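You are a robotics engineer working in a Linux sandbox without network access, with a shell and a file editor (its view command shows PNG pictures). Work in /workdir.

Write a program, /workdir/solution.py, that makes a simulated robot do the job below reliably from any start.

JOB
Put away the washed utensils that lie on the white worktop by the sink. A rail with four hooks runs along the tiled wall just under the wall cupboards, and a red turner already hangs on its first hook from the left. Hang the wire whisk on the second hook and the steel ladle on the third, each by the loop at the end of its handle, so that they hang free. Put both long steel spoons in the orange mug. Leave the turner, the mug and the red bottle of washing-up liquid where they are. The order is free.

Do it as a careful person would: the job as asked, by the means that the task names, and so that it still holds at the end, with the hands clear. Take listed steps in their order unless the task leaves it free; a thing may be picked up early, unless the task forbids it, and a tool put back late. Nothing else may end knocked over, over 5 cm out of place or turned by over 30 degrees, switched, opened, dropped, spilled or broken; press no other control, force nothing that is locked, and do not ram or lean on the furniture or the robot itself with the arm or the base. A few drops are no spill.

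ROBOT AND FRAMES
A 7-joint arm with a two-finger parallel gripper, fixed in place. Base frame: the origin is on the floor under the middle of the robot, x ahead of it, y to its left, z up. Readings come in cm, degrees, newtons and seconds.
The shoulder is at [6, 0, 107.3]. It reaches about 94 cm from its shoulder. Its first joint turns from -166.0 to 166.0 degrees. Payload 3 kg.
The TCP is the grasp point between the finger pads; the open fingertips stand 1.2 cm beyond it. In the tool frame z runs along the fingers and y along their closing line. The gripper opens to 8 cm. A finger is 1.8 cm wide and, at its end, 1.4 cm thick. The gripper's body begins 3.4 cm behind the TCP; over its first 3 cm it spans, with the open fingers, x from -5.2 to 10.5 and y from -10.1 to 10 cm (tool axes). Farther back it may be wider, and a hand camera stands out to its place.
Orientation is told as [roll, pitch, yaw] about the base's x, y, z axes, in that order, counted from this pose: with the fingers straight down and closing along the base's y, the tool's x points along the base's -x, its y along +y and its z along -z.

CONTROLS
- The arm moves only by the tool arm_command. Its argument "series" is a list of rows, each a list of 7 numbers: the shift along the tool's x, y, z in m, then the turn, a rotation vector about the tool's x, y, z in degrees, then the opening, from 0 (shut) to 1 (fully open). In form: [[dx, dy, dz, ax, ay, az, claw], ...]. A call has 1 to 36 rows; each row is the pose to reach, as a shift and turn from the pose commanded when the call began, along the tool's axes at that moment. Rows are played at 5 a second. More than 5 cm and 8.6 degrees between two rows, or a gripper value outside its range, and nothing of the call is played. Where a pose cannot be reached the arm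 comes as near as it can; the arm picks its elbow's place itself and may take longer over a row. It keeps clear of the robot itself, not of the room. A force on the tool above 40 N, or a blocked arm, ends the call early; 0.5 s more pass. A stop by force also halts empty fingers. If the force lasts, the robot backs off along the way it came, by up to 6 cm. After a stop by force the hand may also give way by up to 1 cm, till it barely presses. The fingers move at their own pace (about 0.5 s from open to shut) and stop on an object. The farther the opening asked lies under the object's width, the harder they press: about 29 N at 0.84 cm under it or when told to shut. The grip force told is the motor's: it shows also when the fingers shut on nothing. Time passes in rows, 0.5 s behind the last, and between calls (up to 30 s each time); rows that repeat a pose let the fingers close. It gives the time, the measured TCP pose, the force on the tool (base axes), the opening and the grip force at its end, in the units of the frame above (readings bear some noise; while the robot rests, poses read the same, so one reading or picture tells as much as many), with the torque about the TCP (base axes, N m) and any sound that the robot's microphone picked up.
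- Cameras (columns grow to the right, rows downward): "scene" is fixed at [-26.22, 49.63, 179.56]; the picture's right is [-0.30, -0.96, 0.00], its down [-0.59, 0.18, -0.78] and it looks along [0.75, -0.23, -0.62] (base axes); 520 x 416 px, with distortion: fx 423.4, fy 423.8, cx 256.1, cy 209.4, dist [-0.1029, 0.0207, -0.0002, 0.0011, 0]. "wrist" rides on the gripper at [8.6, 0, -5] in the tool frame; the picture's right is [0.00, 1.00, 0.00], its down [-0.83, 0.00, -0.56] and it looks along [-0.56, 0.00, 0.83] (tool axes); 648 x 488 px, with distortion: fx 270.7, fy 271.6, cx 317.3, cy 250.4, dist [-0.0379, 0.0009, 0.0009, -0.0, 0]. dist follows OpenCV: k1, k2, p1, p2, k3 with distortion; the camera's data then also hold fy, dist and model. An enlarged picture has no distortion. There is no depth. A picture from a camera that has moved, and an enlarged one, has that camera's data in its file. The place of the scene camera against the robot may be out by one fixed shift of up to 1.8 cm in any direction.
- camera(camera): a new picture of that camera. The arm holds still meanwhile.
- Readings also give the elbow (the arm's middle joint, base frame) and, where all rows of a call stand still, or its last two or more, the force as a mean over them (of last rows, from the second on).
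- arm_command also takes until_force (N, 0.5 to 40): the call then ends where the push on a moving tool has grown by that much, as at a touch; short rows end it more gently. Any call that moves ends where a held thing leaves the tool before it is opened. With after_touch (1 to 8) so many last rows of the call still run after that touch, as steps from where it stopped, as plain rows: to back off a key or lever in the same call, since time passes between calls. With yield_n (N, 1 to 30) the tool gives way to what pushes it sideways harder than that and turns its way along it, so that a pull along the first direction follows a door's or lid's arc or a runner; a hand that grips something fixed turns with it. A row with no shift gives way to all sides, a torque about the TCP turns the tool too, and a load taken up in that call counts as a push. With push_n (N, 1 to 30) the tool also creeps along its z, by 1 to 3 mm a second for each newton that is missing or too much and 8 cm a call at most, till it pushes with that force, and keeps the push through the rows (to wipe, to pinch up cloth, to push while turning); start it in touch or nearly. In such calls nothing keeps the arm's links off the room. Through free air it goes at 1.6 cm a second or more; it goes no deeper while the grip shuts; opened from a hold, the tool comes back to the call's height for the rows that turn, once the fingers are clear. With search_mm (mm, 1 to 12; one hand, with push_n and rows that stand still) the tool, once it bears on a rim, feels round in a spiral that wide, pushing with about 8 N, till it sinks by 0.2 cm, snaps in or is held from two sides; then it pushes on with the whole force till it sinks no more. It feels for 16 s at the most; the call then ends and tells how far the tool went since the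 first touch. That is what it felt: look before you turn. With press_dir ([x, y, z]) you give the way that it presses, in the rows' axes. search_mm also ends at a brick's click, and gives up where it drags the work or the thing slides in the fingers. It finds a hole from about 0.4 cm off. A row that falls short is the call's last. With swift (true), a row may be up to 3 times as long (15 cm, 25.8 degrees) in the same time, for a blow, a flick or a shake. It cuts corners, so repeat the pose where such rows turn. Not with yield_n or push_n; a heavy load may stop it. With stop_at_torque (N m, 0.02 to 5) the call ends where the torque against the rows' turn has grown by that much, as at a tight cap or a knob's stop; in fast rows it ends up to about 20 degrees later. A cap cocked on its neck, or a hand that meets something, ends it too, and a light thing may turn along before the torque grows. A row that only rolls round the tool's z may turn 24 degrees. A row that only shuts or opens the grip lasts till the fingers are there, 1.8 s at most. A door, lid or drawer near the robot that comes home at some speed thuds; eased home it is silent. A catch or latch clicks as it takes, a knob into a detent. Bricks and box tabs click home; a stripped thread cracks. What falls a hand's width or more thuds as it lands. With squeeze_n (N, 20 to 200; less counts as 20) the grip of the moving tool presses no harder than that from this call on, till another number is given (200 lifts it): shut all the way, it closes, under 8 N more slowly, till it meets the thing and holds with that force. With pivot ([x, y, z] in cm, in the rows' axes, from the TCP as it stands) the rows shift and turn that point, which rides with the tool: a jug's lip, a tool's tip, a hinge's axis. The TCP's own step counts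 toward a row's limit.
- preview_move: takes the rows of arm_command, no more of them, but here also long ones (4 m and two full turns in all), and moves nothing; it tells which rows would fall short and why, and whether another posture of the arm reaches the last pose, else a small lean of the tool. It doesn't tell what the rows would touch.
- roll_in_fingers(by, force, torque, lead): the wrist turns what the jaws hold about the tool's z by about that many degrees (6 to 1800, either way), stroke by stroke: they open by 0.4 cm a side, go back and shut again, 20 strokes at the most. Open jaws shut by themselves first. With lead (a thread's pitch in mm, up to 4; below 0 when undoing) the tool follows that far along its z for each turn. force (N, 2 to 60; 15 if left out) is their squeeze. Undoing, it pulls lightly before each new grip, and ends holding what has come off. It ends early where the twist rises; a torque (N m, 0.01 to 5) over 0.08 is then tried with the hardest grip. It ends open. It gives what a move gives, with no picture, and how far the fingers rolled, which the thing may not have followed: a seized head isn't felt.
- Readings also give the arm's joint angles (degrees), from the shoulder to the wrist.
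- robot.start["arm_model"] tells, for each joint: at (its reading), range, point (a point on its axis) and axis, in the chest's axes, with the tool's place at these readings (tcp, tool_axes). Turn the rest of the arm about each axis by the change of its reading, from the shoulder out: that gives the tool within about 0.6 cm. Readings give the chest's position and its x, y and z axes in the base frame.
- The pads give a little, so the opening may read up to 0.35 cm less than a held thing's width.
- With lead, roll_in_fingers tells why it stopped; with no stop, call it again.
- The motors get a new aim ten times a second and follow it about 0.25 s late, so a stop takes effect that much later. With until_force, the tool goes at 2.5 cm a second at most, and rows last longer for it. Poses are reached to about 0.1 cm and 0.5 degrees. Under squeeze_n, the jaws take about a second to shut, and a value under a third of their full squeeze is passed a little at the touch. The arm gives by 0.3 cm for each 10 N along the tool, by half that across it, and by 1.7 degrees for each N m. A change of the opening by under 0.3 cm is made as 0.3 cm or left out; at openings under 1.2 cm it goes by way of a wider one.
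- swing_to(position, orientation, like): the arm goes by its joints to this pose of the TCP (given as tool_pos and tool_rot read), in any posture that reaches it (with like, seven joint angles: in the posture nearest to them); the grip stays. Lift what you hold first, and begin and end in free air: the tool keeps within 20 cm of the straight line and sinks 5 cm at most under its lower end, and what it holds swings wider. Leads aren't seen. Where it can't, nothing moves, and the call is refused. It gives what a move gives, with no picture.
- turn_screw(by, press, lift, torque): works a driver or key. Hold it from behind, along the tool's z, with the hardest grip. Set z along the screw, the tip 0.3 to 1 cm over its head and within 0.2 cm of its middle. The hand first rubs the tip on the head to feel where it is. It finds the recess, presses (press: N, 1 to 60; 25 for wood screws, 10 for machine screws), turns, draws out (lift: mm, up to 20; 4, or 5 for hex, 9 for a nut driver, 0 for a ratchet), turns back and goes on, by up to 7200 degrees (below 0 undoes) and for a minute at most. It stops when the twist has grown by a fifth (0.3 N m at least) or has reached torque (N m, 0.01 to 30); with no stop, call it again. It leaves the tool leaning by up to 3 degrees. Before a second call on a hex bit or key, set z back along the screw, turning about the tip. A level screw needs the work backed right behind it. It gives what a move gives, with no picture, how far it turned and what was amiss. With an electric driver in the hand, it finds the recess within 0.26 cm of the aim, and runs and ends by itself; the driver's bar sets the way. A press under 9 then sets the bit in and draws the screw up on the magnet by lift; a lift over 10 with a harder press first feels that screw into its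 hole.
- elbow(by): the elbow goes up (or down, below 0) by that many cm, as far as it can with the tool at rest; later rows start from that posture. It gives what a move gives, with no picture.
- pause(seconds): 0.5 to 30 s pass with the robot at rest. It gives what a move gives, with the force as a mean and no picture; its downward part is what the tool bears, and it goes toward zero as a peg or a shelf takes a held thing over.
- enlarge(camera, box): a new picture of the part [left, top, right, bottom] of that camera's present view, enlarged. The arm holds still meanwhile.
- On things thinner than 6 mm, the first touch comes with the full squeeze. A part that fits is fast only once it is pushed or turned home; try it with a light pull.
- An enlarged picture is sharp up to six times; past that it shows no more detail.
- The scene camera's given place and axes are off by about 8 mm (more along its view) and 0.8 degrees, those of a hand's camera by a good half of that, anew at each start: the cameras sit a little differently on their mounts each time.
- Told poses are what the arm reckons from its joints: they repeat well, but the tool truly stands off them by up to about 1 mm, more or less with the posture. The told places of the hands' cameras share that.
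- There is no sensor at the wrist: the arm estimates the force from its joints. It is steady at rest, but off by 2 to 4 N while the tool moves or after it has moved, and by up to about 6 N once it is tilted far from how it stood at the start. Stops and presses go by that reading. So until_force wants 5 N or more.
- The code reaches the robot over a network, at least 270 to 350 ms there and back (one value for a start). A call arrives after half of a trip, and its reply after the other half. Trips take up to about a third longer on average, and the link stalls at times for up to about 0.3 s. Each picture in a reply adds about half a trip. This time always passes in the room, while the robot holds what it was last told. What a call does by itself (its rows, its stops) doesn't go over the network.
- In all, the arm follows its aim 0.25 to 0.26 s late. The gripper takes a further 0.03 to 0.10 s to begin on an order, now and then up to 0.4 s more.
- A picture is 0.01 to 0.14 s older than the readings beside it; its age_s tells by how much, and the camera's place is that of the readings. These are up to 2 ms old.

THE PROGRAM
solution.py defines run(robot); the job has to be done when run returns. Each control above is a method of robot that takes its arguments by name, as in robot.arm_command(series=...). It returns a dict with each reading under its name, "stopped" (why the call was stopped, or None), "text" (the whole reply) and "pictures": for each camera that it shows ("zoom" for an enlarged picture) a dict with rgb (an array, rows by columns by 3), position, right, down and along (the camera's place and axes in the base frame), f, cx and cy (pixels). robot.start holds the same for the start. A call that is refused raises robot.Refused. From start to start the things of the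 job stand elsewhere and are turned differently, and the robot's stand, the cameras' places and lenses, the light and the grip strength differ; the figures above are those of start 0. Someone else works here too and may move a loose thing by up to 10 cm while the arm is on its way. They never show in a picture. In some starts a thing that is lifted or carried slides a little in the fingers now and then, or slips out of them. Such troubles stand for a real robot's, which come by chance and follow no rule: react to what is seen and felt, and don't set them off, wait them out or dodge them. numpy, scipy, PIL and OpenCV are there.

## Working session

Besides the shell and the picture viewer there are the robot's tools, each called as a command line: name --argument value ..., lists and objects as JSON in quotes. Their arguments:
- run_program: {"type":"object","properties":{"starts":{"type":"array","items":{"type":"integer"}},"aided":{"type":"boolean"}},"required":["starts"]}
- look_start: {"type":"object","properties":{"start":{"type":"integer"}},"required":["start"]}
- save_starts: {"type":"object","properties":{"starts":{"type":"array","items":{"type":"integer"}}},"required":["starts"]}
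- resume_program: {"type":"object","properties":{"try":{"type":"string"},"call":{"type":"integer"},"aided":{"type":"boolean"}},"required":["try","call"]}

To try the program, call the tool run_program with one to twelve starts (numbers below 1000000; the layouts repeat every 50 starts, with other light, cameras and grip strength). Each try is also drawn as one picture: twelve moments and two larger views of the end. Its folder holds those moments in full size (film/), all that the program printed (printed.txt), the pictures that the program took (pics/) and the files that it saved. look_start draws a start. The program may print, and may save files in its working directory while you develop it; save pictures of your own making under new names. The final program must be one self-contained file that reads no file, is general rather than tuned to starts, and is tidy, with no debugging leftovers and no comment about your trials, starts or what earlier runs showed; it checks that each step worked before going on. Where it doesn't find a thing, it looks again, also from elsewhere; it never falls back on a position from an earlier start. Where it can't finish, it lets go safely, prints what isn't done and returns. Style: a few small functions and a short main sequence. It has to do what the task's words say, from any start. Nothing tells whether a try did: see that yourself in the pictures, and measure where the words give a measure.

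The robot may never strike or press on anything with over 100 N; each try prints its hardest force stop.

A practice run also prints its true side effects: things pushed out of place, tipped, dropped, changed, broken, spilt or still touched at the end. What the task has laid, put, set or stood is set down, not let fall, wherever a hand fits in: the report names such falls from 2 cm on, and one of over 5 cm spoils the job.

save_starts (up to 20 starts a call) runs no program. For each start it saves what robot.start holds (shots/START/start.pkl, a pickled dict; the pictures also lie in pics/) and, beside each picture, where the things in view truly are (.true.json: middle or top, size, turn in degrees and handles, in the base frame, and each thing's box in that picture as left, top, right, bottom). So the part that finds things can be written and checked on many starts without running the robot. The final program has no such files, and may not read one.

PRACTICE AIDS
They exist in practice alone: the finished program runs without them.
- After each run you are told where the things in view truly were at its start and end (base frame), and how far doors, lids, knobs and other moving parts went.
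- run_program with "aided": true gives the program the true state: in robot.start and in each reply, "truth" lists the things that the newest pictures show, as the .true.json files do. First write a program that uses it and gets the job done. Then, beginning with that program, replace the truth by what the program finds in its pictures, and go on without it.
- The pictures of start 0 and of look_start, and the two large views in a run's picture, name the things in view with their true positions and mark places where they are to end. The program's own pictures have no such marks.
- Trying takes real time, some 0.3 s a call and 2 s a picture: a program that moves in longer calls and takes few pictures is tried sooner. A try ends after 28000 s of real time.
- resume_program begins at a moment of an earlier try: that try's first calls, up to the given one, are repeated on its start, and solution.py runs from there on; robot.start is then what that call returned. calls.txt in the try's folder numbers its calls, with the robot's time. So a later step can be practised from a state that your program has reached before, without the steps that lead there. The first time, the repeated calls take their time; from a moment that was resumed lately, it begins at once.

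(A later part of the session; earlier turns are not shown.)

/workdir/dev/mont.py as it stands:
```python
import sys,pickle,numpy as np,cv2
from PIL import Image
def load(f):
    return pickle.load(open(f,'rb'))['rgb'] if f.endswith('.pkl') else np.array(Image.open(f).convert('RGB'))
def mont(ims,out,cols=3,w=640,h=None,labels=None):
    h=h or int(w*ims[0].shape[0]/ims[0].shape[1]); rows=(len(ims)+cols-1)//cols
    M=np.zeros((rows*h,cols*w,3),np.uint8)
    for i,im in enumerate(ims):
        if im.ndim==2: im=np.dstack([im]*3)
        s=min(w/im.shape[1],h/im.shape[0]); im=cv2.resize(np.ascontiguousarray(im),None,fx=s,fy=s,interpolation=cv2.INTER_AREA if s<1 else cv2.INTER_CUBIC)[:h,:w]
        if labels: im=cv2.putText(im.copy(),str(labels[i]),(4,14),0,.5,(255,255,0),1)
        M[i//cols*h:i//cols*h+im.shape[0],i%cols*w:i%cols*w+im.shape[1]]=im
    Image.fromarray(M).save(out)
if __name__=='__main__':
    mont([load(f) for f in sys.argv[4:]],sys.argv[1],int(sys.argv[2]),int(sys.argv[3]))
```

```bash
cd /workdir && cat src/i_hang.py src/j_mug.py src/k_job.py; cat build.sh; cat /tmp/e8.py
```

```text
# ---------------------------------------------------------------- hanging

SEAT = 142.3                                           # the height of a hook's wire at its lowest
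HOOKS = {"whisk": 0, "ladle": -10, "nothing": -20}
HOOK_WIRE = np.array([(-1.4, 0, 1.9), (-1.4, 0, 0.6), (-1.2, 0, 0.2), (-0.75, 0, 0), (0.75, 0, 0), (1.2, 0, 0.2), (1.4, 0, 0.6), (1.4, 0, 4)])
HOOK_OUTLINE = rod(*np.c_[HOOK_WIRE, np.full(8, 0.19)], spacing=0.1)
HOOK_BALLS = {f"hook for {name}": np.c_[HOOK_WIRE + (0, y, SEAT), np.full(8, 0.3)] for name, y in HOOKS.items()}


def attitude(twist, rise, roll, swing=0):
    """A thing turned from lying with its end towards the wall.  At a roll of 90 the hand is on its right."""
    return turn(Z, twist) @ turn(Y, -rise) @ turn(X, roll) @ turn(Y, -swing)


def hanging(name, side):
    """The pose in which a thing hangs on its hook, with its upper side to the right (1) or to the left (-1)."""
    return attitude(0, 90, side * 90, 10) @ pose(-0.55 * X) if name == "ladle" else pose(-0.2 * Z) @ attitude(0, 90, side * 90)


def find_hook(arm, name):
    """The pose of a thing's hook, from a look at it from each side."""
    hook, views = pose((0, HOOKS[name], SEAT)), []
    for side in (1, -1):
        arm.face(hook[:3, 3] + Z, [carry(hook, (-ahead, side * 13, -3)) for ahead in (14, 17, 21, 26)])
        views.append(arm.look(carry(hook, HOOK_WIRE), 2))
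    found, score = fit(views, HOOK_OUTLINE, hook, (0.5, 0.5, 0.2, 0, 0, 0), 1.5, flipped=1)
    note("hook", name, score, found[:3, 3], view_ids(views))
    if score < 0.35:
        raise Failed(f"the hook for the {name} can't be made out")
    return found


def come_to_hook(arm, hook, way_in, entries, exits):
    """Bring the held thing before its hook; gives the best attitudes in which to hang it and to let go of it.

    way_in gives the thing's poses for an entry attitude; entries and exits are lists of costs and attitudes.
    The thing is turned into its attitude low over the worktop, for what falls into the sink is lost."""
    tool = lambda T: arm.tool_for(hook @ T)
    with arm.allowing(f"hook for {arm.holding}"):
        ins = arm.ranked([tool(way_in(turned)[-3]) for _, turned in entries], np.array([cost for cost, _ in entries]))
        outs = arm.ranked([tool(pose(-0.4 * X) @ turned) for _, turned in exits], np.array([cost for cost, _ in exits]))
        pairs = [(entries[ins[i]][1], exits[outs[j]][1]) for i, j in sorted(np.ndindex(min(len(ins), 30), min(len(outs), 30)), key=sum)]
        pairs = [(entry, leaving) for entry, leaving in pairs if entry[:3, 2] @ leaving[:3, 2] > 0]
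        number, joints = arm.plan(([*map(tool, way_in(entry)), tool(pose(-0.4 * X) @ leaving)] for entry, leaving in pairs), 8, 6)
    near = tool(way_in(pairs[number][0])[0])
    note("plan", number, [np.round(as_six(T)[3:]) for T in pairs[number]], joints)
    lead_in = [pose((-min(4 * k, 22), -1.6 * k, -2 * max(k - 4, 0))) @ near for k in range(12)]
    count, joints = arm.go_along(joints, lead_in)
    arm.travel(joints)
    arm.move(*lead_in[:count][::-1])
    return pairs[number]


def whisk_way(entry):
    """The loop's way: to under the hook's tip, round it in front, over it and down."""
    outwards = -unit(entry[:3, 0] * (1, 1, 0))
    return [pose(HOOK_WIRE[0] + out * outwards + up * Z) @ entry
            for out, up in ((4, -4), (0, -4), (2, -3.5), (2, 0.7), (0, 0.7), (0, 0.4), (0, -0.9))]


def thread_whisk(arm, hook):
    """Bring the whisk's loop over the hook's tip and try it with a tug; gives the tool's way to swing it down."""
    entries = [((rise / 15) ** 2 + (roll / 15) ** 2 + abs(twist - 30) / 60, attitude(twist, rise, -90 - roll))
               for twist in (15, 30, 45, 60) for rise in (5, 10, 15, 20, 24) for roll in range(-10, 31, 5)]
    exits = [((90 - rise) / 6 + (twist / 30) ** 2 + (swing / 15) ** 2, attitude(twist, rise, -90, swing))
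             for twist in (20, 30, 40) for rise in range(35, 76, 5) for swing in (-10, 0, 10, 20)]
    entry, leaving = come_to_hook(arm, hook, whisk_way, entries, exits)
    tool = lambda T: arm.tool_for(hook @ T)
    near, under, *around, over, _, threaded = whisk_way(entry)
    see_held(arm)
    views = []
    for way in ([under], around, [over]):
        arm.move(*map(tool, way), step=1.5)
        views.append(arm.look(carry(hook, HOOK_WIRE[:5]), 0.8))
        views[-1].hide(carry_balls(arm.tool @ arm.held, ball_row((-1.3, 0, 0, 0.6), (-8, 0, 0, 0.6), 12)))
    seen, score = fit(views, HOOK_OUTLINE[HOOK_OUTLINE[:, 0] < 0.5], hook, (0.2, 0.2, 0.1, 0, 0, 0), 1.5, flipped=1)
    note("hook again", score, seen[:3, 3] - hook[:3, 3], view_ids(views))
    hook = seen if score > 0.35 else hook
    sight = unit(((hook @ over) - tool(over) @ arm.lens)[:3, 3] * (1, 1, 0))      # along it the loop's place is least sure
    for aside in (0, 0.3, -0.3, 0.6, -0.6, 0.9, -0.9, 1.2, -1.2):
        see_held(arm)
        shift = pose(aside * sight)
        arm.move(tool(shift @ over))
        arm.move(tool(shift @ threaded), step=0.15, until_force=10)
        note("lowered", aside, (arm.tool @ arm.held)[:3, 3] - hook[:3, 3], arm.reading["ft_force"], arm.reading["stopped"])
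        if not arm.reading["stopped"]:
            arm.move(tool(shift @ threaded @ pose(-1.3 * X)), step=0.1, until_force=10)
            note("tug", (arm.tool @ arm.held)[:3, 3] - hook[:3, 3], arm.reading["ft_force"], arm.reading["stopped"])
            if arm.reading["stopped"]:
                break
        arm.move(pose(1.8 * Z) @ arm.aim, step=0.5)
    else:
        arm.move(*map(tool, (over, *around[::-1], near)), step=1.5)
        raise Failed("the whisk's loop would not go over its hook")
    hook = pose(0.8 * aside * sight) @ hook
    swing = [entry @ nudge(as_six(between(entry, leaving)) * share) for share in np.linspace(0, 1, 9)]
    bend = [(-1.4, 0, 1)] + [(-0.75 - 0.65 * np.cos(angle), 0, 0.65 - 0.65 * np.sin(angle)) for angle in np.radians(np.linspace(10, 75, 8))]
    return [tool(pose(point) @ turned) for point, turned in zip(bend, swing)]


def ladle_way(entry, aside=0.0, lean=0.5):
    """From the front to above the hook, sideways till the handle leans on the wire, and down along it."""
    def leaning(x, z, press):
        place = pose((x + aside, 0, z)) @ entry @ pose(-0.75 * X)
        return pose((carry(np.linalg.inv(place), (-1, 0, 0.7))[2] - 0.56 - press) / entry[1, 2] * Y) @ place
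    high = 3.1 + 2 * entry[2, 0]
    return [leaning(*step) for step in ((-5, high, -1.8), (-0.4, high, -1.8), (-0.4, high, lean), (0.2, 2.2, lean), (0, -2.2, lean))]


def thread_ladle(arm, hook):
    """Lower the ladle's bent end over the hook till the hook bears it; gives the tool's way to swing it down."""
    entries = [((90 - rise) / 10 + (twist / 10) ** 2 + ((swing - 10) / 20) ** 2, attitude(side * twist, rise, side * 90, swing))
               for side in (1, -1) for twist in (0, -6, -12) for rise in range(45, 81, 5) for swing in (0, 10, 20, 30)]
    exits = [((90 - rise) / 10 + (twist / 20) ** 2 + ((swing - 10) / 10) ** 2, attitude(side * twist, rise, side * 90, swing))
             for side in (1, -1) for twist in (0, -10, -20, -30) for rise in range(40, 81, 5) for swing in (5, 10, 15, 20)]
    entry, leaving = come_to_hook(arm, hook, ladle_way, entries, exits)
    tool = lambda T: arm.tool_for(hook @ T)
    for aside, lean in ((0, 0.5), (-0.3, 1.2), (0.3, 1.2)):
        see_held(arm)
        front, *over, low = ladle_way(entry, aside, lean)
        arm.move(*map(tool, (front, *over)), step=0.7)
        arm.move(tool(low), step=0.15, until_force=10)
        arch = carry(np.linalg.inv(hook) @ arm.tool @ arm.held, 0.75 * X)
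        note("lowered", aside, arch, arm.reading["ft_force"], arm.reading["stopped"], "expected", 0.19 + 1.02 * entry[0, 0])
        if arm.reading["stopped"] and arch[2] < 1.3 + entry[0, 0]:
            break
        arm.move(*map(tool, (*over[::-1], front)), step=0.7)
    else:
        raise Failed("the ladle would not catch on its hook")
    with contextlib.suppress(Failed):
        see_held(arm)
    arch = carry(np.linalg.inv(hook) @ arm.tool @ arm.held, 0.75 * X) + 0.2 * Z
    return [tool(pose(arch) @ T @ pose(-0.75 * X)) for T in [entry, *glide(entry, leaving, 1, 3)]]


def hang(arm, hook):
    """Hang the held thing on its hook and take the hand away."""
    name = arm.holding
    way = (thread_whisk if name == "whisk" else thread_ladle)(arm, hook)
    with contextlib.suppress(Failed):                  # on the hook as it is, it may as well swing down by itself
        arm.move(*way, step=0.5, swivel=4)
    note("swung", arm.reading["ft_force"], arm.reading["stopped"])
    arm.clutter[name] = carry_balls(hook @ hanging(name, -np.sign((arm.tool @ arm.held)[1, 2])), KINDS[name].balls)
    arm.release([*np.arange(arm.width + 0.3, 8, 0.35), 8], 6)


def see_hanging(arm, name):
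    """Whether a thing hangs on its hook, by a look from the left or else from the right."""
    kind, hook = KINDS[name], pose((0, HOOKS[name], SEAT))
    places = np.array([hook @ hanging(name, side) for side in (1, -1)])
    for aside in (10, -10):
        arm.face(carry(hook, -12 * Z), [carry(hook, (-ahead, aside, -12)) for ahead in (30, 35, 40)])
        view = arm.look(placed(places, kind.balls)[..., :3].reshape(-1, 3), 5)
        score = max(fit([view], kind.outline, place, (0.3, 0.5, 0.5, 0, 2, 2), flipped=1)[1] for place in places)
        note("hangs", name, score, view.index)
        if score > 0.45:
            return True
    return False


# ---------------------------------------------------------------- sliding a spoon clear and standing it in the mug

BOWL = 18.35                                           # from the end of a spoon's handle to the middle of its bowl
MUG_DEPTH = 8.7
SPOON_HANDLE = SPOON.outline[SPOON.outline[:, 0] > -14]


def free_slides(arm, name, place):
    """The three best shifts that take a spoon past nothing to where it can be gripped."""
    shifts = np.array([length * turn(Z, direction)[:3, 0] for length in (3, 6, 9, 12, 16) for direction in range(0, 360, 20)])
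    with arm.allowing(name):
        order = arm.ranked([pose(shift) @ place @ grip(5, 0) for shift in shifts], np.linalg.norm(shifts, axis=1) / 15, SPOON.opening)
        gaps = [arm.gap(placed(np.array([pose(share * shift) @ place for share in np.linspace(0, 1, 12)]), SPOON.balls), FURNITURE[2:]) for shift in shifts]
    good = (shifts[k] for k in order if gaps[k].min() > min(gaps[k][0] - 0.1, 1)
            and on_worktop(carry(place, [-2 * X, -BOWL * X]) + shifts[k], 1.5) and can_grip(arm, name, pose(shifts[k]) @ place))
    return list(itertools.islice(good, 3))


def slide_clear(arm, name, place):
    """Press the shut fingertips on a spoon that can't be gripped where it lies, and slide it to where it can."""
    costs, presses = zip(*[(abs(along - 12) / 12 + abs(slant) / 40 + abs(np.sin(np.radians(2 * yaw))) / 3,
                            pose((-along, 0, -0.22)) @ turn(Z, yaw) @ turn(X, 180) @ turn(Y, slant) @ pose((0.9 * np.sign(slant), 0, -1.2)))
                           for along in (3, 6, 9, 12, 14, BOWL) for yaw in range(0, 360, 15) for slant in (-20, 0, 20)])
    shifts = free_slides(arm, name, place)
    with arm.allowing(name):
        options = [(shift, presses[k]) for shift in shifts for k in arm.ranked(place @ presses, np.array(costs), 0)[:60]]
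        number, joints = arm.plan([[back(place @ press, 12), place @ press, pose(shift) @ place @ press] for shift, press in options], 0, 12)
    shift, press = options[number]
    note("slide", name, shift, as_six(press), number)
    arm.travel(joints)
    tool = look_closely(arm, name, place) @ press
    arm.move(openings=(0, 0))
    arm.approach(back(tool, 1.5))
    arm.move(tool, step=0.3, until_force=16)
    if not arm.reading["stopped"]:
        arm.move(pose(shift) @ tool, step=0.25, until_force=14)
    note("slid", arm.reading["ft_force"], arm.reading["stopped"])
    place = pose((arm.tool - tool)[:3, 3] * (1, 1, 0)) @ tool @ np.linalg.inv(press)
    arm.clutter[name] = carry_balls(place, SPOON.balls)
    arm.move(back(arm.aim, 12), openings=[8])
    return place


def mug_way(mug, held, direction, lean, roll):
    """The tool's way with a spoon: where the camera sees the mug, over its rim, inside it and at its floor."""
    above, inside, bottom = [pose(mug[:3, 3]) @ turn(Z, direction) @ pose((-aside * lean / 24, 0, height)) @ attitude(0, 90 - lean, roll)
                             @ pose(BOWL * X) @ np.linalg.inv(held) for aside, height in ((0.5, 4.5), (0.8, -2), (1.1, 2.4 - MUG_DEPTH))]
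    looking = pose(mug[:3, 3]) @ turn(Z, heading(above[:3, 2])) @ pose((-13, 0, 16)) @ attitude(0, 35, 180)
    return [looking, above, inside, bottom]


def plan_standing(arm, mug, towards):
    """The best attitude in which to put a spoon into the mug, to lean about the way wished, and the posture to begin in."""
    options = list(itertools.product(range(0, 360, 15), (6, 15, 24, 30), (0, -30, 30, -60, 60, -90, 90, -135, 135, 180)))
    ways = [mug_way(mug, arm.held, *option) for option in options]
    outwards = unit(mug[:3, 3] - carry(arm.base, SHOULDER))
    costs = np.array([abs(lean - 24) / 10 + abs(roll) / 60 - way[1][:3, 2] @ outwards for (_, lean, roll), way in zip(options, ways)])
    costs += [(((direction - heading(towards) + 180) % 360 - 180) / 50) ** 2 for direction, _, _ in options]
    costs += gap_to_boxes(placed(np.array([leaning_in(mug, option[0], 36) for option in options]), SPOON.balls), FURNITURE[2:]) < 0.5
    costs += [np.clip(FRONT + 8 - carry(way[0] @ arm.held, -12 * X)[0], 0, 10) / 4 for way in ways]        # it is not to be held over the floor
    order = arm.emptied().ranked([way[3] for way in ways], costs, 3)
    order = [k for k in order if arm.gap(placed(np.array([ways[k][0], *glide(*ways[k][:2], 4, 15)]), arm.load)).min() > 0.5]
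    number, joints = arm.emptied().plan([ways[k] for k in order], 3, 6)
    note("mug plan", options[order[number]], number, joints)
    return options[order[number]], joints


def leaning_in(mug, direction, lean):
    """The pose of a spoon that stands in the mug and leans on its rim."""
    return pose(mug[:3, 3]) @ turn(Z, direction) @ pose(3.4 * X) @ attitude(0, 90 - lean, 0) @ pose((20.9 - MUG_DEPTH / np.cos(np.radians(lean))) * X)


def stand_in_mug(arm, mug, towards):
    """Lower the held spoon into the mug and take the hand away; gives the poses of the mug and the spoon."""
    name = arm.holding
    option, joints = plan_standing(arm, mug, towards)
    arm.travel(joints)
    see_held(arm)
    mug = look_closely(arm, "mug", mug)
    looking, above, inside, bottom = mug_way(mug, arm.held, *option)
    arm.move(above)
    for aside in (0, 0.8, -0.8):
        shift = pose(aside * turn(Z, option[0])[:3, 1])
        arm.move(shift @ inside, shift @ bottom, step=0.4, until_force=10)
        note("lowered", aside, (arm.tool - bottom)[2, 3], arm.reading["ft_force"], arm.reading["stopped"], arm.width)
        if (arm.tool - bottom)[2, 3] < 2.5:
            break
        arm.move(pose(2 * Z) @ arm.aim, step=0.7)
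    else:
        arm.move(above, looking, step=1.5)
        raise Failed(f"the {name} would not go into the mug")
    check_grip(arm, name)
    place = leaning_in(mug, option[0], 36)
    arm.clutter[name] = carry_balls(place, SPOON.balls)
    arm.release((1.4, 2, 3, 3, 3), 6)
    return mug, place


def see_standing(arm, mug):
    """The pose of a spoon that stands in the mug, if one is seen there from above or else from a side."""
    poses = np.array([leaning_in(mug, direction, lean) for direction in range(0, 360, 2) for lean in (28, 32, 36, 40)])
    for aside in (0, 10):
        look_down(arm, mug[:3, 3], 38, aside * Y)
        view = arm.look(mug[:3, 3] + 4 * Z, 10)
        guess = poses[match([view], SPOON_HANDLE, poses, 1.5, 1, 6).argmax()]
        place, score = fit([view], SPOON_HANDLE, guess, (0.3, 0.4, 0.3, 0, 2, 2), flipped=1, toll=0.01)
        note("stands", score, heading(place[:3, 0]), as_six(between(guess, place)), view.index)
        if score > 0.5:
            return place
    return None


# ---------------------------------------------------------------- the job

JOB = ["whisk", "ladle", "first spoon", "second spoon"]
ROUNDS = 12


def put_on_hook(arm, name, places, stowed):
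    plan_grip(arm, name, places[name])
    hook = find_hook(arm, name)
    pick(arm, name, places.pop(name))
    stowed[name] = hook
    hang(arm, hook)
    if not see_hanging(arm, name):
        raise Failed(f"the {name} is not on its hook")


def put_in_mug(arm, name, places, stowed):
    """The spoon is to lean beside the other if that stands in the mug already, and else out of the way to it."""
    if "mug" not in places:
        raise Failed("the mug was not seen")
    if not can_grip(arm, name, places[name]):
        places[name] = slide_clear(arm, name, places[name])
    pick(arm, name, places.pop(name))
    other = JOB[2] if name == JOB[3] else JOB[3]
    towards = stowed[other][:3, 0] if other in stowed else (places["mug"] - places.get(other, arm.base))[:3, 3]
    places["mug"], stowed[name] = stand_in_mug(arm, places["mug"], towards)
    place = see_standing(arm, places["mug"])
    if place is None:
        raise Failed(f"the {name} is not in the mug")
    stowed[name], arm.clutter[name] = place, carry_balls(place, SPOON.balls)


def take_stock(arm, stowed, stations):
    """Gives the poses of what lies on the worktop.  What lies there, or is not seen in its place, is no longer stowed."""
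    for name in [name for name in stowed if name in HOOKS and not see_hanging(arm, name)]:
        del stowed[name]
    places = survey(arm, stowed, stations)
    spoons = [name for name in stowed if name not in HOOKS]
    standing = any(name not in places for name in spoons) and "mug" in places and see_standing(arm, places["mug"]) is not None
    for name in spoons:
        if name in places or not standing:
            del stowed[name]
    return places


def work_through(arm, places, stowed, tries):
    """Put away what lies about.  What has failed often comes last, and what is hemmed in comes after what is not."""
    while names := [name for name in JOB if name in places]:
        name = min(names, key=lambda name: (tries[name] // 3, not can_grip(arm, name, places[name])))
        tries[name] += 1
        (put_on_hook if name in HOOKS else put_in_mug)(arm, name, places, stowed)


def run(robot):
    arm, stowed, tries = Arm(robot), {}, collections.Counter()
    for rounds_left in reversed(range(ROUNDS)):
        try:
            if not arm.clutter:
                get_bearings(arm)
                arm.clutter.update(HOOK_BALLS)
            free_hand(arm)
            places = take_stock(arm, stowed, SURVEYS[(ROUNDS - 1 - rounds_left) % 2])
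            if len(stowed) == len(JOB) or not rounds_left:
                break
            work_through(arm, places, stowed, tries)
        except (Failed, robot.Refused) as trouble:
            note("FAILED", trouble)
            print("Trouble:", trouble)
    left = [name for name in JOB if name not in stowed]
    print("Not put away: " + ", ".join(left) if left else "All is put away.")
#!/bin/sh
cd /workdir; cat src/[a-y]_*.py dev/dbg.py dev/$1.py > solution.py; python -c "import ast;ast.parse(open('/workdir/solution.py').read())"; python -m pyflakes solution.py 2>/dev/null | head
from ed import *
cut('h_pick.py','def right_ladle','def come_over','''def right_ladle(arm, place):
    """Roll the ladle back onto its handle: the shut fingertips press on the upper edge of that and draw it aside."""
    side = np.sign(roll_of(place))
    stages = sorted((rest for rest in LADLE.rests if 0 <= side * roll_of(rest) < side * roll_of(place) + 1), key=lambda rest: -side * roll_of(rest))
    ridge = (-9, side * 0.69, 0.97)
    heights = np.array([carry(rest, ridge)[2] for rest in stages])
    asides = integrate.cumulative_trapezoid(WORKTOP - heights, np.radians([roll_of(rest) for rest in stages]), initial=0)
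    path = [(0, heights[0] + 8), (0, heights[0] + 1), *zip(asides, heights), (asides[-1] + 0.1 * side, heights[-1] - 0.2)]
    ways = [[level(place @ pose(ridge)) @ pose((0, aside - 0.3 * side, height)) @ grip(0, -4, swivel=swivel) @ pose(-1.2 * Z) for aside, height in path]
            for swivel in (0, -15, 15, -30, 30)]
    with arm.allowing("ladle"):
        number, joints = arm.plan(ways, 0, 12)
    arm.travel(joints)
    arm.move(openings=(0, 0))
    arm.move(ways[number][1])
    arm.move(*ways[number][2:], step=0.15, until_force=16)
    note("righted", arm.reading["ft_force"], arm.reading["stopped"], (arm.tool - ways[number][-1])[:3, 3])
    arm.move(pose(Z) @ arm.aim, step=0.2)
    arm.move(back(arm.aim, 11), openings=[8])
    return level(place) @ pose(0.6 * asides[-1] * Y) @ LADLE.rests[0]


''')
sub('h_pick.py','spread, 2 if len(rests) > 1 else 4) for','spread) for')
sub('a_geometry.py','from scipy import ndimage','from scipy import integrate, ndimage')
```

```bash
cd /workdir && ls; ls -d */036* 2>/dev/null; cat dev/dry.py; cat dev/env.py; cat dev/dbg.py; cat dev/drop.py dev/drop2.py
```

```text
build.sh
dev
logs.sh
pics
runs
shots
solution.py
src
start0
sum.sh
v
runs/036_start69
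runs/036_start70
"""Kinematic dry run with true perception: python dry.py first last [shake] [mix]"""
from env import *
import env, os
G=env.__dict__
B=L('bases.pkl')
def truth_pose(base,t):
    n=t['name']; c=carry(base,t['centre']); yaw=t['yaw']+heading(base[:3,0])
    if n=='long spoon': yaw+=-90 if SPOON_SIGN else 90
    return c,yaw
def scene(s):
    import t_find
    arm=fake_arm(L(f'/workdir/shots/{s}/start.pkl')); base=B[s]; P={}; ts=things0(s); K=true_kitchen(ts)
    if K is not None: base=np.linalg.inv(K)
    for t in ts:
        if t['name'] in t_find.KINDS:
            n=t['name'] if 'spoon' not in t['name'] else 'first spoon' if 'first spoon' not in P else 'second spoon'
            P[n]=level(t_find.truth_pose(base,t))@KINDS[n].rests[0]
        if t['name']=='mug': P['mug']=base@pose((*t['centre'][:2],100.3))@turn(Z,t['yaw'])@pose((-1.95,0,0))
    return base,P
if not os.path.exists('scenes.pkl'): pickle.dump([scene(s) for s in range(40)],open('scenes.pkl','wb'))
SC=L('scenes.pkl')
class Refused(Exception): pass
class Fake:
    Refused=Refused
    def __init__(s,start,base,P):
        s.start=start; s.base=base; s.P=P; s.q=np.array(start['joint angles'],float); s.w=8; s.hold=None; s.worst={}; s.n=0; s.hung={}; s.inmug=[]; s.log=[]; s.carried={}
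    def T(s): return link_poses(np.eye(4),s.q)[0,7]
    def read(s,stopped=None):
        T=s.T(); s.n+=1
        return dict(tool_pos=T[:3,3],tool_rot=Rotation.from_matrix(T[:3,:3]@FINGERS_DOWN).as_euler('xyz',degrees=True),gripper_width=s.w,stopped=stopped,ft_force=0,grip_force=0,time_s=0,**{'joint angles':s.q.copy()})
    def who(s):
        f=sys._getframe(2); out=[]
        while f:
            if f.f_code.co_name not in("approach","move","swing",'travel','<genexpr>','arm_command','release','face','look_down'): out.append(f.f_code.co_name)
            f=f.f_back
        return out[0]
    def audit(s,qs):
        a=s.arm.emptied(); a.base=s.base; w=s.who()
        skip=[s.hold and s.hold[0],s.busy]+[n for n in HOOK_BALLS if w in('thread_whisk','thread_ladle','hang','come_to_hook')]+s.inmug*(w=='stand_in_mug')
        a.clutter={n:carry_balls(T,KINDS[n].balls) for n,T in s.P.items() if n not in skip}|{n:b for n,b in HOOK_BALLS.items() if n not in skip}
        a.opening=s.w; a.refused=[]
        if s.hold and w!='stand_in_mug': b=KINDS[s.hold[0]].balls; a.load=carry_balls(s.hold[1],b[b[:,0]<-5])
        r=a.room(np.array(qs)).min(); s.worst[w]=min(s.worst.get(w,9),r)
        if r<-1 and VERBOSE: print_('AUDIT',w,r,link_poses(s.base,np.array(qs))[[0,-1],7,:3,3],{n:round(float(gap_to_balls(placed(link_poses(s.base,np.array(qs))[:,7],np.vstack([HAND_BALLS,finger_balls(s.w)])),b).min()),1) for n,b in a.clutter.items() if 'hook' not in n},{n:round(float(gap_to_balls(placed(link_poses(s.base,np.array(qs))[:,7],np.vstack([HAND_BALLS,finger_balls(s.w)])),b).min()),1) for n,b in s.arm.clutter.items() if 'hook' not in n})
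    def swing_to(s,position,orientation,like):
        q=np.array(like); s.audit(np.linspace(s.q,q,8)); s.q=q; s.track()
        if s.hold: s.carried.setdefault(s.hold[0],[]).append(carry(s.P[s.hold[0]],(-18 if s.hold[0]=='ladle' else -12,0,0)))
        return s.read()
    def track(s):
        if s.hold: s.P[s.hold[0]]=s.base@s.T()@s.hold[1]
    def arm_command(s,series,until_force=None,push_n=None):
        T0=s.arm.told; w=s.who(); qs=[s.q]; stop=None; before=s.base@s.T()
        for r in series:
            goal=T0@nudge(np.array(r[:6])*(100,100,100,1,1,1))
            q,ok=solve_joints(np.eye(4),goal,s.q,30)
            if not ok[0]: s.log.append('short in '+w); break
            if w=='thread_ladle' and until_force and carry(s.base@goal@s.hold[1],.75*X)[2]<SEAT+.25: stop='touch'; break
            if w=='thread_whisk' and until_force and abs(r[0])>.002 and abs(series[-1][0])>.01 and len(series)>12 and np.hypot(series[-1][0],series[-1][2])>.0125: stop='touch'; break
            s.q=q[0]; qs.append(s.q); s.track()
        s.audit(qs); op=series[-1][6]*8
        if w=="slide_clear" and until_force==14 and abs(series[-1][2])<abs(series[-1][0])+abs(series[-1][1]): s.P[s.busy]=pose((s.base@s.T()-before)[:3,3])@s.P[s.busy]
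        if op==0 and w=='close_on': s.hold=(s.busy,between(s.base@s.T(),s.P[s.busy]))
        if s.hold and op>KINDS[s.hold[0]].width:
            n=s.hold[0]; s.hold=None; s.busy=n
            if w=='hang': s.hung[n]=1; s.P[n]=pose((0,HOOKS[n],SEAT))@hanging(n,-np.sign(s.P[n][1,2]))
            if w=='stand_in_mug': s.inmug.append(n); s.P[n]=leaning_in(s.P['mug'],heading(s.P[n][:3,0]),36)
        s.w=max(op,KINDS[s.hold[0]].width if s.hold else 0)
        s.audit([s.q])
        return s.read(stop)
R=[None]; print_=print
class V:
    index=0
    def hide(s,b): pass
Arm.look=lambda s,*a: V()
_init=Arm.__init__
def init(s,robot): _init(s,robot); robot.arm=s; robot.busy=None
Arm.__init__=init
def bearings(arm): arm.base=R[0].base
def survey_(arm,stowed,stations):
    r=R[0]; r.busy=None
    for st in stations: look_down(arm,st,42,(*st[2:],0))
    out={n:T for n,T in r.P.items() if n not in r.hung and n not in r.inmug}
    for n,T in out.items(): arm.clutter[n]=carry_balls(T,KINDS[n].balls)
    return out
def closely(arm,name,place,again=False):
    r=R[0]; T=r.P[name]
    if name!='mug': r.busy=name

    seen=carry(np.linalg.inv(arm.tool@arm.lens),carry(T,KINDS[name].outline[:,:3])); u=seen[:,:2]/seen[:,2:]
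    share=((np.abs(u[:,0])<1.15)&(u[:,1]>-.9)&(u[:,1]<.8)).mean()
    if name=="ladle" and not again and not (u[np.argmax(KINDS[name].outline[:,0]),1]>-.84): r.log.append('ladle end out of view %.2f'%u[np.argmax(KINDS[name].outline[:,0]),1])
    if share<.4: r.log.append('%s %.2f in view in %s'%(name,share,sys._getframe(1).f_code.co_name))
    arm.clutter[name]=carry_balls(T,KINDS[name].balls); return T
def fit_(views,outline,start,*a,**k):
    w=sys._getframe(1).f_code.co_name; r=R[0]
    if w=='find_loop': return r.P['whisk'],1
    if w=='<genexpr>':
        f=sys._getframe(2)
        if f.f_code.co_name=='likeliest': return r.P['whisk'],1
        return start,float(f.f_locals['name'] in r.hung)
    if w=='see_standing': return (r.P[r.inmug[-1]],1) if r.inmug else (start,0)
    return start,1
def note_(*a):
    if a[0] in('FAILED','slide','lay down','refused','lead'): R[0].log.append(' '.join(str(x) for x in a[:2 if a[0]!='lead' else 9]))
    if VERBOSE: print(*a)
G.update(get_bearings=bearings,survey=survey_,look_closely=closely,fit=fit_,see_held=lambda arm: None,note=note_,match=lambda v,o,p,*a:np.zeros(len(p)),print=lambda *a:R[0].log.append(a[0]) if a[0].startswith('Not') else None,ROUNDS=5)
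def shaken(P,rng,names):
    for n in names:
        for _ in range(200):
            a=rng.uniform(0,360); T=pose(turn(Z,a)[:3,0]*rng.uniform(5,10))@P[n]; b=carry_balls(T,KINDS[n].balls)
            if on_worktop(b[:,:3],.5) and gap_to_boxes(b,FURNITURE[2:])>1 and gap_to_balls(b,np.vstack([carry_balls(P[m],KINDS[m].balls) for m in P if m!=n]))>1.5: P[n]=T; break
VERBOSE=os.environ.get('V')
if __name__=='__main__':
    shake=len(sys.argv)>3 and int(sys.argv[3]); mix=len(sys.argv)>4 and int(sys.argv[4])
    for s in range(int(sys.argv[1]),int(sys.argv[2])):
        rng=np.random.default_rng(s+1000*shake+77*mix); t0=time.time(); G['RANDOM']=np.random.default_rng(0)
        b=(s+mix)%40; P=dict(SC[s][1]); miss=[n for n in KINDS if n not in P]
        for n in miss: P[n]=next(SC[k][1][n] for k in range(40) if n in SC[k][1] and gap_to_balls(carry_balls(SC[k][1][n],KINDS[n].balls),np.vstack([carry_balls(P[m],KINDS[m].balls) for m in P]))>2)
        P['whisk']=P['whisk']@turn(X,17 if not shake else rng.uniform(-60,60))
        if shake: shaken(P,rng,[rng.choice(['whisk','ladle']),rng.choice(['first spoon','second spoon','mug'])])
        if VERBOSE: pickle.dump((P,SC[b][0]),open('lastP.pkl','wb'))
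        R[0]=r=Fake(L(f'/workdir/shots/{b}/start.pkl'),SC[b][0],P); G['run'](r)
        print(s,miss or '','%ds %d calls'%(time.time()-t0,r.n),list(r.hung)+r.inmug if len(r.hung)+len(r.inmug)<4 else 'OK',{k:round(v,1) for k,v in r.worst.items() if v<0},r.log,flush=True)
        if os.environ.get('C'): print('    ',' | '.join('%s %d calls ymax %.0f xmin %.0f zmax %.0f end %s'%(n[:6],len(p),np.max(p,0)[1],np.min(p,0)[0],np.max(p,0)[2],p[-1].round()) for n,p in r.carried.items()),flush=True)
import sys,glob,pickle,json,time,types
sys.path.insert(0,'/workdir/dev')
from mont import mont
for _f in sorted(glob.glob('/workdir/src/[a-y]_*.py')): exec(compile(open(_f).read(),_f,'exec'))
np.set_printoptions(precision=2,suppress=True,linewidth=200)
def L(f): return pickle.load(open(f,'rb'))
def things0(s):
    T={}
    for c in ('scene','wrist'):
        for t in json.load(open(f'/workdir/shots/{s}/pics/000_{c}.true.json'))['things']:
            T[(t['name'],tuple(t.get('centre',[0])))]=t
    return list(T.values())
def true_kitchen(ts):
    for t in ts:
        if 'hook' in t['name'] and 'top' in t:
            K=pose((*t['top'][:2],0))@turn(Z,t['yaw']+90)
            return K@pose(10*Y) if 'third' in t['name'] else K
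def fake_arm(start): return Arm(types.SimpleNamespace(start=start))
def draw(view,outline,T,im=None,col=(0,255,0),rad=1):
    im=view.rgb.copy() if im is None else im
    P=carry(T,outline[:,:3]); t=outline[:,3:6]@T[:3,:3].T
    P=P+unit(np.cross(t,P-view.pose[:3,3]))*outline[:,6:7]
    for p in view.project(P)[0]:
        if np.abs(p).max()<3000: cv2.circle(im,(int(p[0]*16),int(p[1]*16)),int(rad*16),col,-1,cv2.LINE_AA,4)
    return im
def load_run(d):
    arm=fake_arm(L(d+'/start.pkl')); vs=[]
    for f in sorted(glob.glob(d+'/view*.pkl')):
        r=L(f); p=r['pic']; p['rgb']=cv2.imdecode(p['rgb'],1); arm.reading=r['reading']; arm.base=r['base']; arm.mount=r['mount']
        v=View(arm,p); v.tag=r['tag']; v.reading=r['reading']; v.base0=r['base']; v.mount0=r['mount']; vs.append(v)
    return arm,vs
def rectv(view,T,xr,yr,ppc=60,gain=1,grid=1):
    xs=np.arange(xr[0],xr[1],1/ppc); ys=np.arange(yr[1],yr[0],-1/ppc)
    P=carry(T,np.stack([*np.meshgrid(xs,ys),np.zeros((len(ys),len(xs)))],-1))
    im=np.clip(view.sample(view.rgb,P)*float(gain),0,255).astype(np.uint8); ov=im.copy()
    if grid:
      for x in np.arange(np.ceil(xr[0]/grid)*grid,xr[1],grid):
        A=int(round((x-xr[0])*ppc)); cv2.line(ov,(A,0),(A,im.shape[0]),(0,255,255),1)
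        for o in (im,ov): cv2.putText(o,'%g'%x,(A+2,12),0,.4,(255,0,0),1)
      for y in np.arange(np.ceil(yr[0]/grid)*grid,yr[1],grid):
        B=int(round((yr[1]-y)*ppc)); cv2.line(ov,(0,B),(im.shape[1],B),(0,255,255),1)
        for o in (im,ov): cv2.putText(o,'%g'%y,(2,B-2),0,.4,(255,0,0),1)
    return cv2.addWeighted(im,.7,ov,.3,0)
def note(*a): print(*a)
def view_ids(v): return ''

import pickle, time
np.set_printoptions(precision=2,suppress=True,linewidth=200)
_N=[0]; TAG=['']
_vinit=View.__init__
def _view_init(self,arm,picture):
    _vinit(self,arm,picture)
    p=dict(picture); p['rgb']=cv2.imencode('.png',np.ascontiguousarray(picture['rgb']))[1]
    r={k:v for k,v in arm.reading.items() if k not in('pictures',)}
    if _N[0]==0:
        s=dict(arm.robot.start); s['pictures']={'wrist':dict(s['pictures']['wrist'])}; pickle.dump(s,open('start.pkl','wb'))
    import sys
    f=sys._getframe(1); names=[]
    while f is not None and len(names)<3:
        if f.f_code.co_name not in('look','<listcomp>','<genexpr>','_w'): names.append(f.f_code.co_name)
        f=f.f_back
    self.index=_N[0]
    pickle.dump(dict(pic=p,reading=r,base=arm.base,mount=arm.mount,tag=TAG[0] or names[0]),open('view%03d.pkl'%_N[0],'wb')); _N[0]+=1
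View.__init__=_view_init
_T0=time.time(); _ARM=[None]
_ainit=Arm.__init__
def _arm_init(self,robot): _ainit(self,robot); _ARM[0]=self
Arm.__init__=_arm_init
def note(*a):
    import sys
    f=lambda x: '%.2f'%x if isinstance(x,(float,np.floating)) else str(x)
    with open('log.txt','a') as o: o.write('[%.0f/%.0f] '%(_ARM[0].reading['time_s'],time.time()-_T0)+' '.join(map(f,a))+'\n')
def view_ids(views): return [v.index for v in views]
_FITS=[]; _fit=fit
def fit(views,outline,start,*a,**k):
    T,sc=_fit(views,outline,start,*a,**k)
    import sys
    pickle.dump(dict(ids=view_ids(views),riding=views[0].riding,outline=outline,start=start,T=T,score=sc,base=_ARM[0].base,mount=_ARM[0].mount,by=sys._getframe(1).f_code.co_name,a=a,k=k),open('fits.pkl','ab'))
    return T,sc
def truth_of(name):
    for t in _ARM[0].reading.get('truth',[]):
        if name.split()[-1] in t['name']: note('   truth',t['name'],carry(_ARM[0].base,t.get('centre',t.get('top'))),t['yaw'],t.get('tilt'))
_arr=Arm.arrived; _LAST={}
def _arrived(self,told,may_stop=False):
    import sys
    r=self.reading; f=sys._getframe(1)
    while f.f_code.co_name in('approach','move','swing','travel','<genexpr>','release','face','look_down','_arrived'): f=f.f_back
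    who=f.f_code.co_name
    pickle.dump(dict(who=who,base=self.base,told=told,holding=self.holding,held=self.held,**{k:v for k,v in r.items() if k not in('pictures','text')}),open('calls.pkl','ab'))
    if r['stopped'] and (not may_stop or 'as much as was asked' not in r['stopped']): note('STOP',who,r['stopped'][:90],r['ft_force'],self.joints)
    ts=[t for t in r.get('truth',[]) if 'centre' in t]
    if self.holding:
        Ti=np.linalg.inv(self.measured()); c=[np.r_[carry(Ti,t['centre']),carry(Ti,t['handles'][0]) if t.get('handles') else []] for t in ts if self.holding.split()[-1] in t['name']]
        if c:
            c=min(c,key=lambda p:np.linalg.norm(p[:3])); l=_LAST.get('held')
            if l is None or len(l)!=len(c) or np.abs(c-l).max()>.28: note('   TRUE in hand',who,c,'' if l is None or len(l)!=len(c) else c-l); _LAST['held']=c
    else: _LAST.pop('held',None)
    for t in ts:
        if any(w in t['name'] for w in('spoon','whisk','ladle')): continue
        l=_LAST.setdefault(t['name'],(np.array(t['centre']),t.get('yaw',0)))
        if .35<np.abs(t['centre']-l[0]).max()<15 and sum(u['name']==t['name'] for u in ts)==1: note('   TRUE moved',who,t['name'],t['centre']-l[0]); _LAST[t['name']]=(np.array(t['centre']),t.get('yaw',0))
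    return _arr(self,told,may_stop)
Arm.arrived=_arrived
_rl=right_ladle
def right_ladle(arm,place):
    p=_rl(arm,place); truth_of('ladle'); return p
def run(robot):
    arm=Arm(robot); get_bearings(arm); arm.clutter.update(HOOK_BALLS); stowed={}
    sign=1 if arm.base[1,3]>-25 else -1
    rolls=[-70,-100,40,-85,0]
    for k in range(9):
        try:
            free_hand(arm)
            places=survey(arm,stowed,SURVEYS[k%2]); truth_of('ladle')
            if 'whisk' in places: put_on_hook(arm,'whisk',places,stowed)
            if 'ladle' not in places: continue
            note('ROLL',roll_of(places['ladle']))
            if not rolls[0]: put_on_hook(arm,'ladle',places,stowed); break
            pick(arm,'ladle',places.pop('ladle')); roll=rolls.pop(0); ways=[]
            for h in (98,101,104,107,110):
              for yaw,sg in itertools.product((0,20,-20,45,-45,70,-70),(sign,-sign)):
                tool=arm.tool_for(pose((-33,-27,h))@turn(Z,yaw)@turn(X,sg*roll)@pose(15*X))
                ways.append([pose(6*Z)@tool,tool])
            ways=[ways[i] for i in arm.ranked([w[1] for w in ways],np.arange(len(ways))/2,3)]
            n,joints=arm.plan(ways,6,5); arm.travel(joints); arm.move(ways[n][1])
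            note('DROP',roll_of(arm.tool@arm.held),(arm.tool@arm.held)[:3,3])
            arm.release([6,6,6],5)
        except (Failed, robot.Refused) as trouble:
            note("FAILED", trouble)

_rl=right_ladle
def right_ladle(arm,place):
    p=_rl(arm,place); truth_of('ladle'); return p
def run(robot):
    arm=Arm(robot); arm.base=np.array([[0.7088440057133651, 0.7053652781107327, 0.0, -86.67680731361975], [-0.7053652781107326, 0.708844005713365, 0.0, -10.19086919642681], [0.0, 0.0, 1.0000000000000004, 0.0], [0.0, 0.0, 0.0, 1.0]]); arm.mount=np.array([[0.9999991090387534, 0.0013348863994253237, 0.0, 0.0948747060441975], [-0.0013348863994253266, 0.9999991090387528, 0.0, 0.3892028930911349], [6.683412740342002e-19, -5.262181109063493e-17, 1.0, 0.6419389346767456], [0.0, 0.0, 0.0, 1.0]]); arm.clutter.update(HOOK_BALLS)
    sign=1
    for k, roll in enumerate((-45,75,-90,115,-65,0)):
        try:
            free_hand(arm)
            places=survey(arm,{},SURVEYS[k%2]); truth_of('ladle')
            if 'ladle' not in places: continue
            note('ROLL',roll_of(places['ladle']))
            pick(arm,'ladle',places.pop('ladle'))
            if not roll: break
            ways=[]
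            for h in (98,101,104,107,110):
              for yaw in (0,20,-20,45,-45):
                tool=arm.tool_for(pose((-33,-27,h))@turn(Z,yaw)@turn(X,sign*roll)@pose(15*X))
                ways.append([pose(6*Z)@tool,tool])
            ways=[ways[i] for i in arm.ranked([w[1] for w in ways],np.arange(len(ways))/2,3)]
            n,joints=arm.plan(ways,3,5); arm.travel(joints); arm.move(ways[n][1])
            note('DROP',sign*roll,(arm.tool@arm.held)[:3,3])
            arm.release([3,3,3],5)
        except (Failed, robot.Refused) as trouble:
            note("FAILED", trouble)
```

```bash
cd /workdir && ls runs/036_start70 | head -20; grep -v TRUE runs/036_start70/log.txt | cut -c1-170 | tail -60
```

```text
calls.pkl
calls.txt
film
film.png
fits.pkl
log.txt
pics
printed.txt
solution.py
start.pkl
view000.pkl
view001.pkl
view002.pkl
view003.pkl
view004.pkl
view005.pkl
view006.pkl
view007.pkl
view008.pkl
view009.pkl
[350/907] grip 1.18 22.30
[354/921] held ladle 1.35 [  0.     0.01  -0.08  -0.   -11.89  -0.  ] 1.18 35
[360/941] DROP -69.94 [-18.02 -27.07 100.92]
[393/1025] spot mug 0.58 [-38.95 -61.62] -23.68
[393/1030] spot ladle 0.56 [-17.24 -30.93] 1.96
[393/1034] spot first spoon 0.77 [-52.38 -32.67] 123.12
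[393/1039] spot second spoon 0.76 [-31.43 -52.  ] -81.59
[393/1044] spot mug 0.58 [-38.95 -61.62] -23.58
[393/1049] spot ladle 0.56 [-17.23 -30.9 ] 2.02
[393/1049]    truth ladle [-31.51 -27.35  94.5 ] 177.00 52
[393/1049] ROLL -54.00
[393/1049] FAILED the arm can't get there
[449/1169] spot mug 0.70 [-39.08 -61.81] -21.71
[449/1176] spot ladle 0.59 [-17.14 -31.2 ] 1.23
[449/1180] spot first spoon 0.84 [-31.31 -52.25] -81.08
[449/1184] spot second spoon 0.76 [-52.18 -32.71] 122.65
[449/1190] spot ladle 0.58 [-17.12 -31.2 ] 1.22
[449/1190]    truth ladle [-31.47 -27.43  94.5 ] 177.00 52
[449/1190] ROLL -54.00
[449/1190] FAILED the arm can't get there
[498/1297] spot mug 0.63 [-39.07 -61.66] -23.76
[498/1301] spot ladle 0.57 [-16.91 -30.83] 2.24
[498/1304] spot first spoon 0.78 [-52.37 -32.6 ] 123.14
[498/1308] spot second spoon 0.77 [-31.46 -52.28] -81.52
[498/1312] spot ladle 0.56 [-17.25 -30.82] 2.03
[498/1312]    truth ladle [-31.36 -27.36  94.5 ] 177.00 52
[498/1312] ROLL -54.00
[498/1312] FAILED the arm can't get there
[540/1413] spot mug 0.69 [-39.01 -61.84] -21.63
[540/1420] spot ladle 0.57 [-17.09 -31.17] 1.54
[540/1424] spot first spoon 0.83 [-31.38 -52.34] -81.27
[540/1428] spot second spoon 0.76 [-52.19 -32.64] 122.92
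[540/1435] spot ladle 0.57 [-17.1  -31.14] 1.63
[540/1435]    truth ladle [-31.41 -27.47  94.5 ] 177.00 52
[540/1435] ROLL -54.00
[540/1435] FAILED the arm can't get there
[587/1538] spot mug 0.62 [-39.04 -61.7 ] -23.80
[587/1542] spot ladle 0.57 [-17.26 -30.86] 1.94
[587/1546] spot first spoon 0.80 [-52.25 -32.6 ] 122.60
[587/1549] spot second spoon 0.77 [-31.56 -52.21] -81.64
[587/1553] spot ladle 0.57 [-17.27 -30.87] 1.91
[587/1553]    truth ladle [-31.37 -27.38  94.5 ] 177.00 52
[587/1553] ROLL -54.00
[587/1553] FAILED the arm can't get there
[629/1645] spot mug 0.68 [-39.05 -61.79] -21.17
[629/1651] spot ladle 0.59 [-17.25 -31.02] 1.59
[629/1655] spot first spoon 0.82 [-31.58 -52.21] -82.13
[629/1659] spot second spoon 0.76 [-52.23 -32.6 ] 123.02
[629/1665] spot ladle 0.59 [-17.24 -31.04] 1.53
[629/1665]    truth ladle [-31.4  -27.46  94.5 ] 177.00 52
[629/1665] ROLL -54.00
[629/1665] FAILED the arm can't get there
[677/1772] spot mug 0.63 [-39.02 -61.76] -19.72
[677/1776] spot ladle 0.57 [-16.44 -31.12] 1.07
[677/1779] spot first spoon 0.80 [-52.22 -32.7 ] 122.65
[677/1782] spot second spoon 0.77 [-31.53 -52.32] -81.70
[677/1786] spot ladle 0.58 [-16.49 -31.03] 1.39
[677/1786]    truth ladle [-31.36 -27.42  94.5 ] 177.00 52
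[677/1786] ROLL -54.00
[677/1786] FAILED the arm can't get there
```

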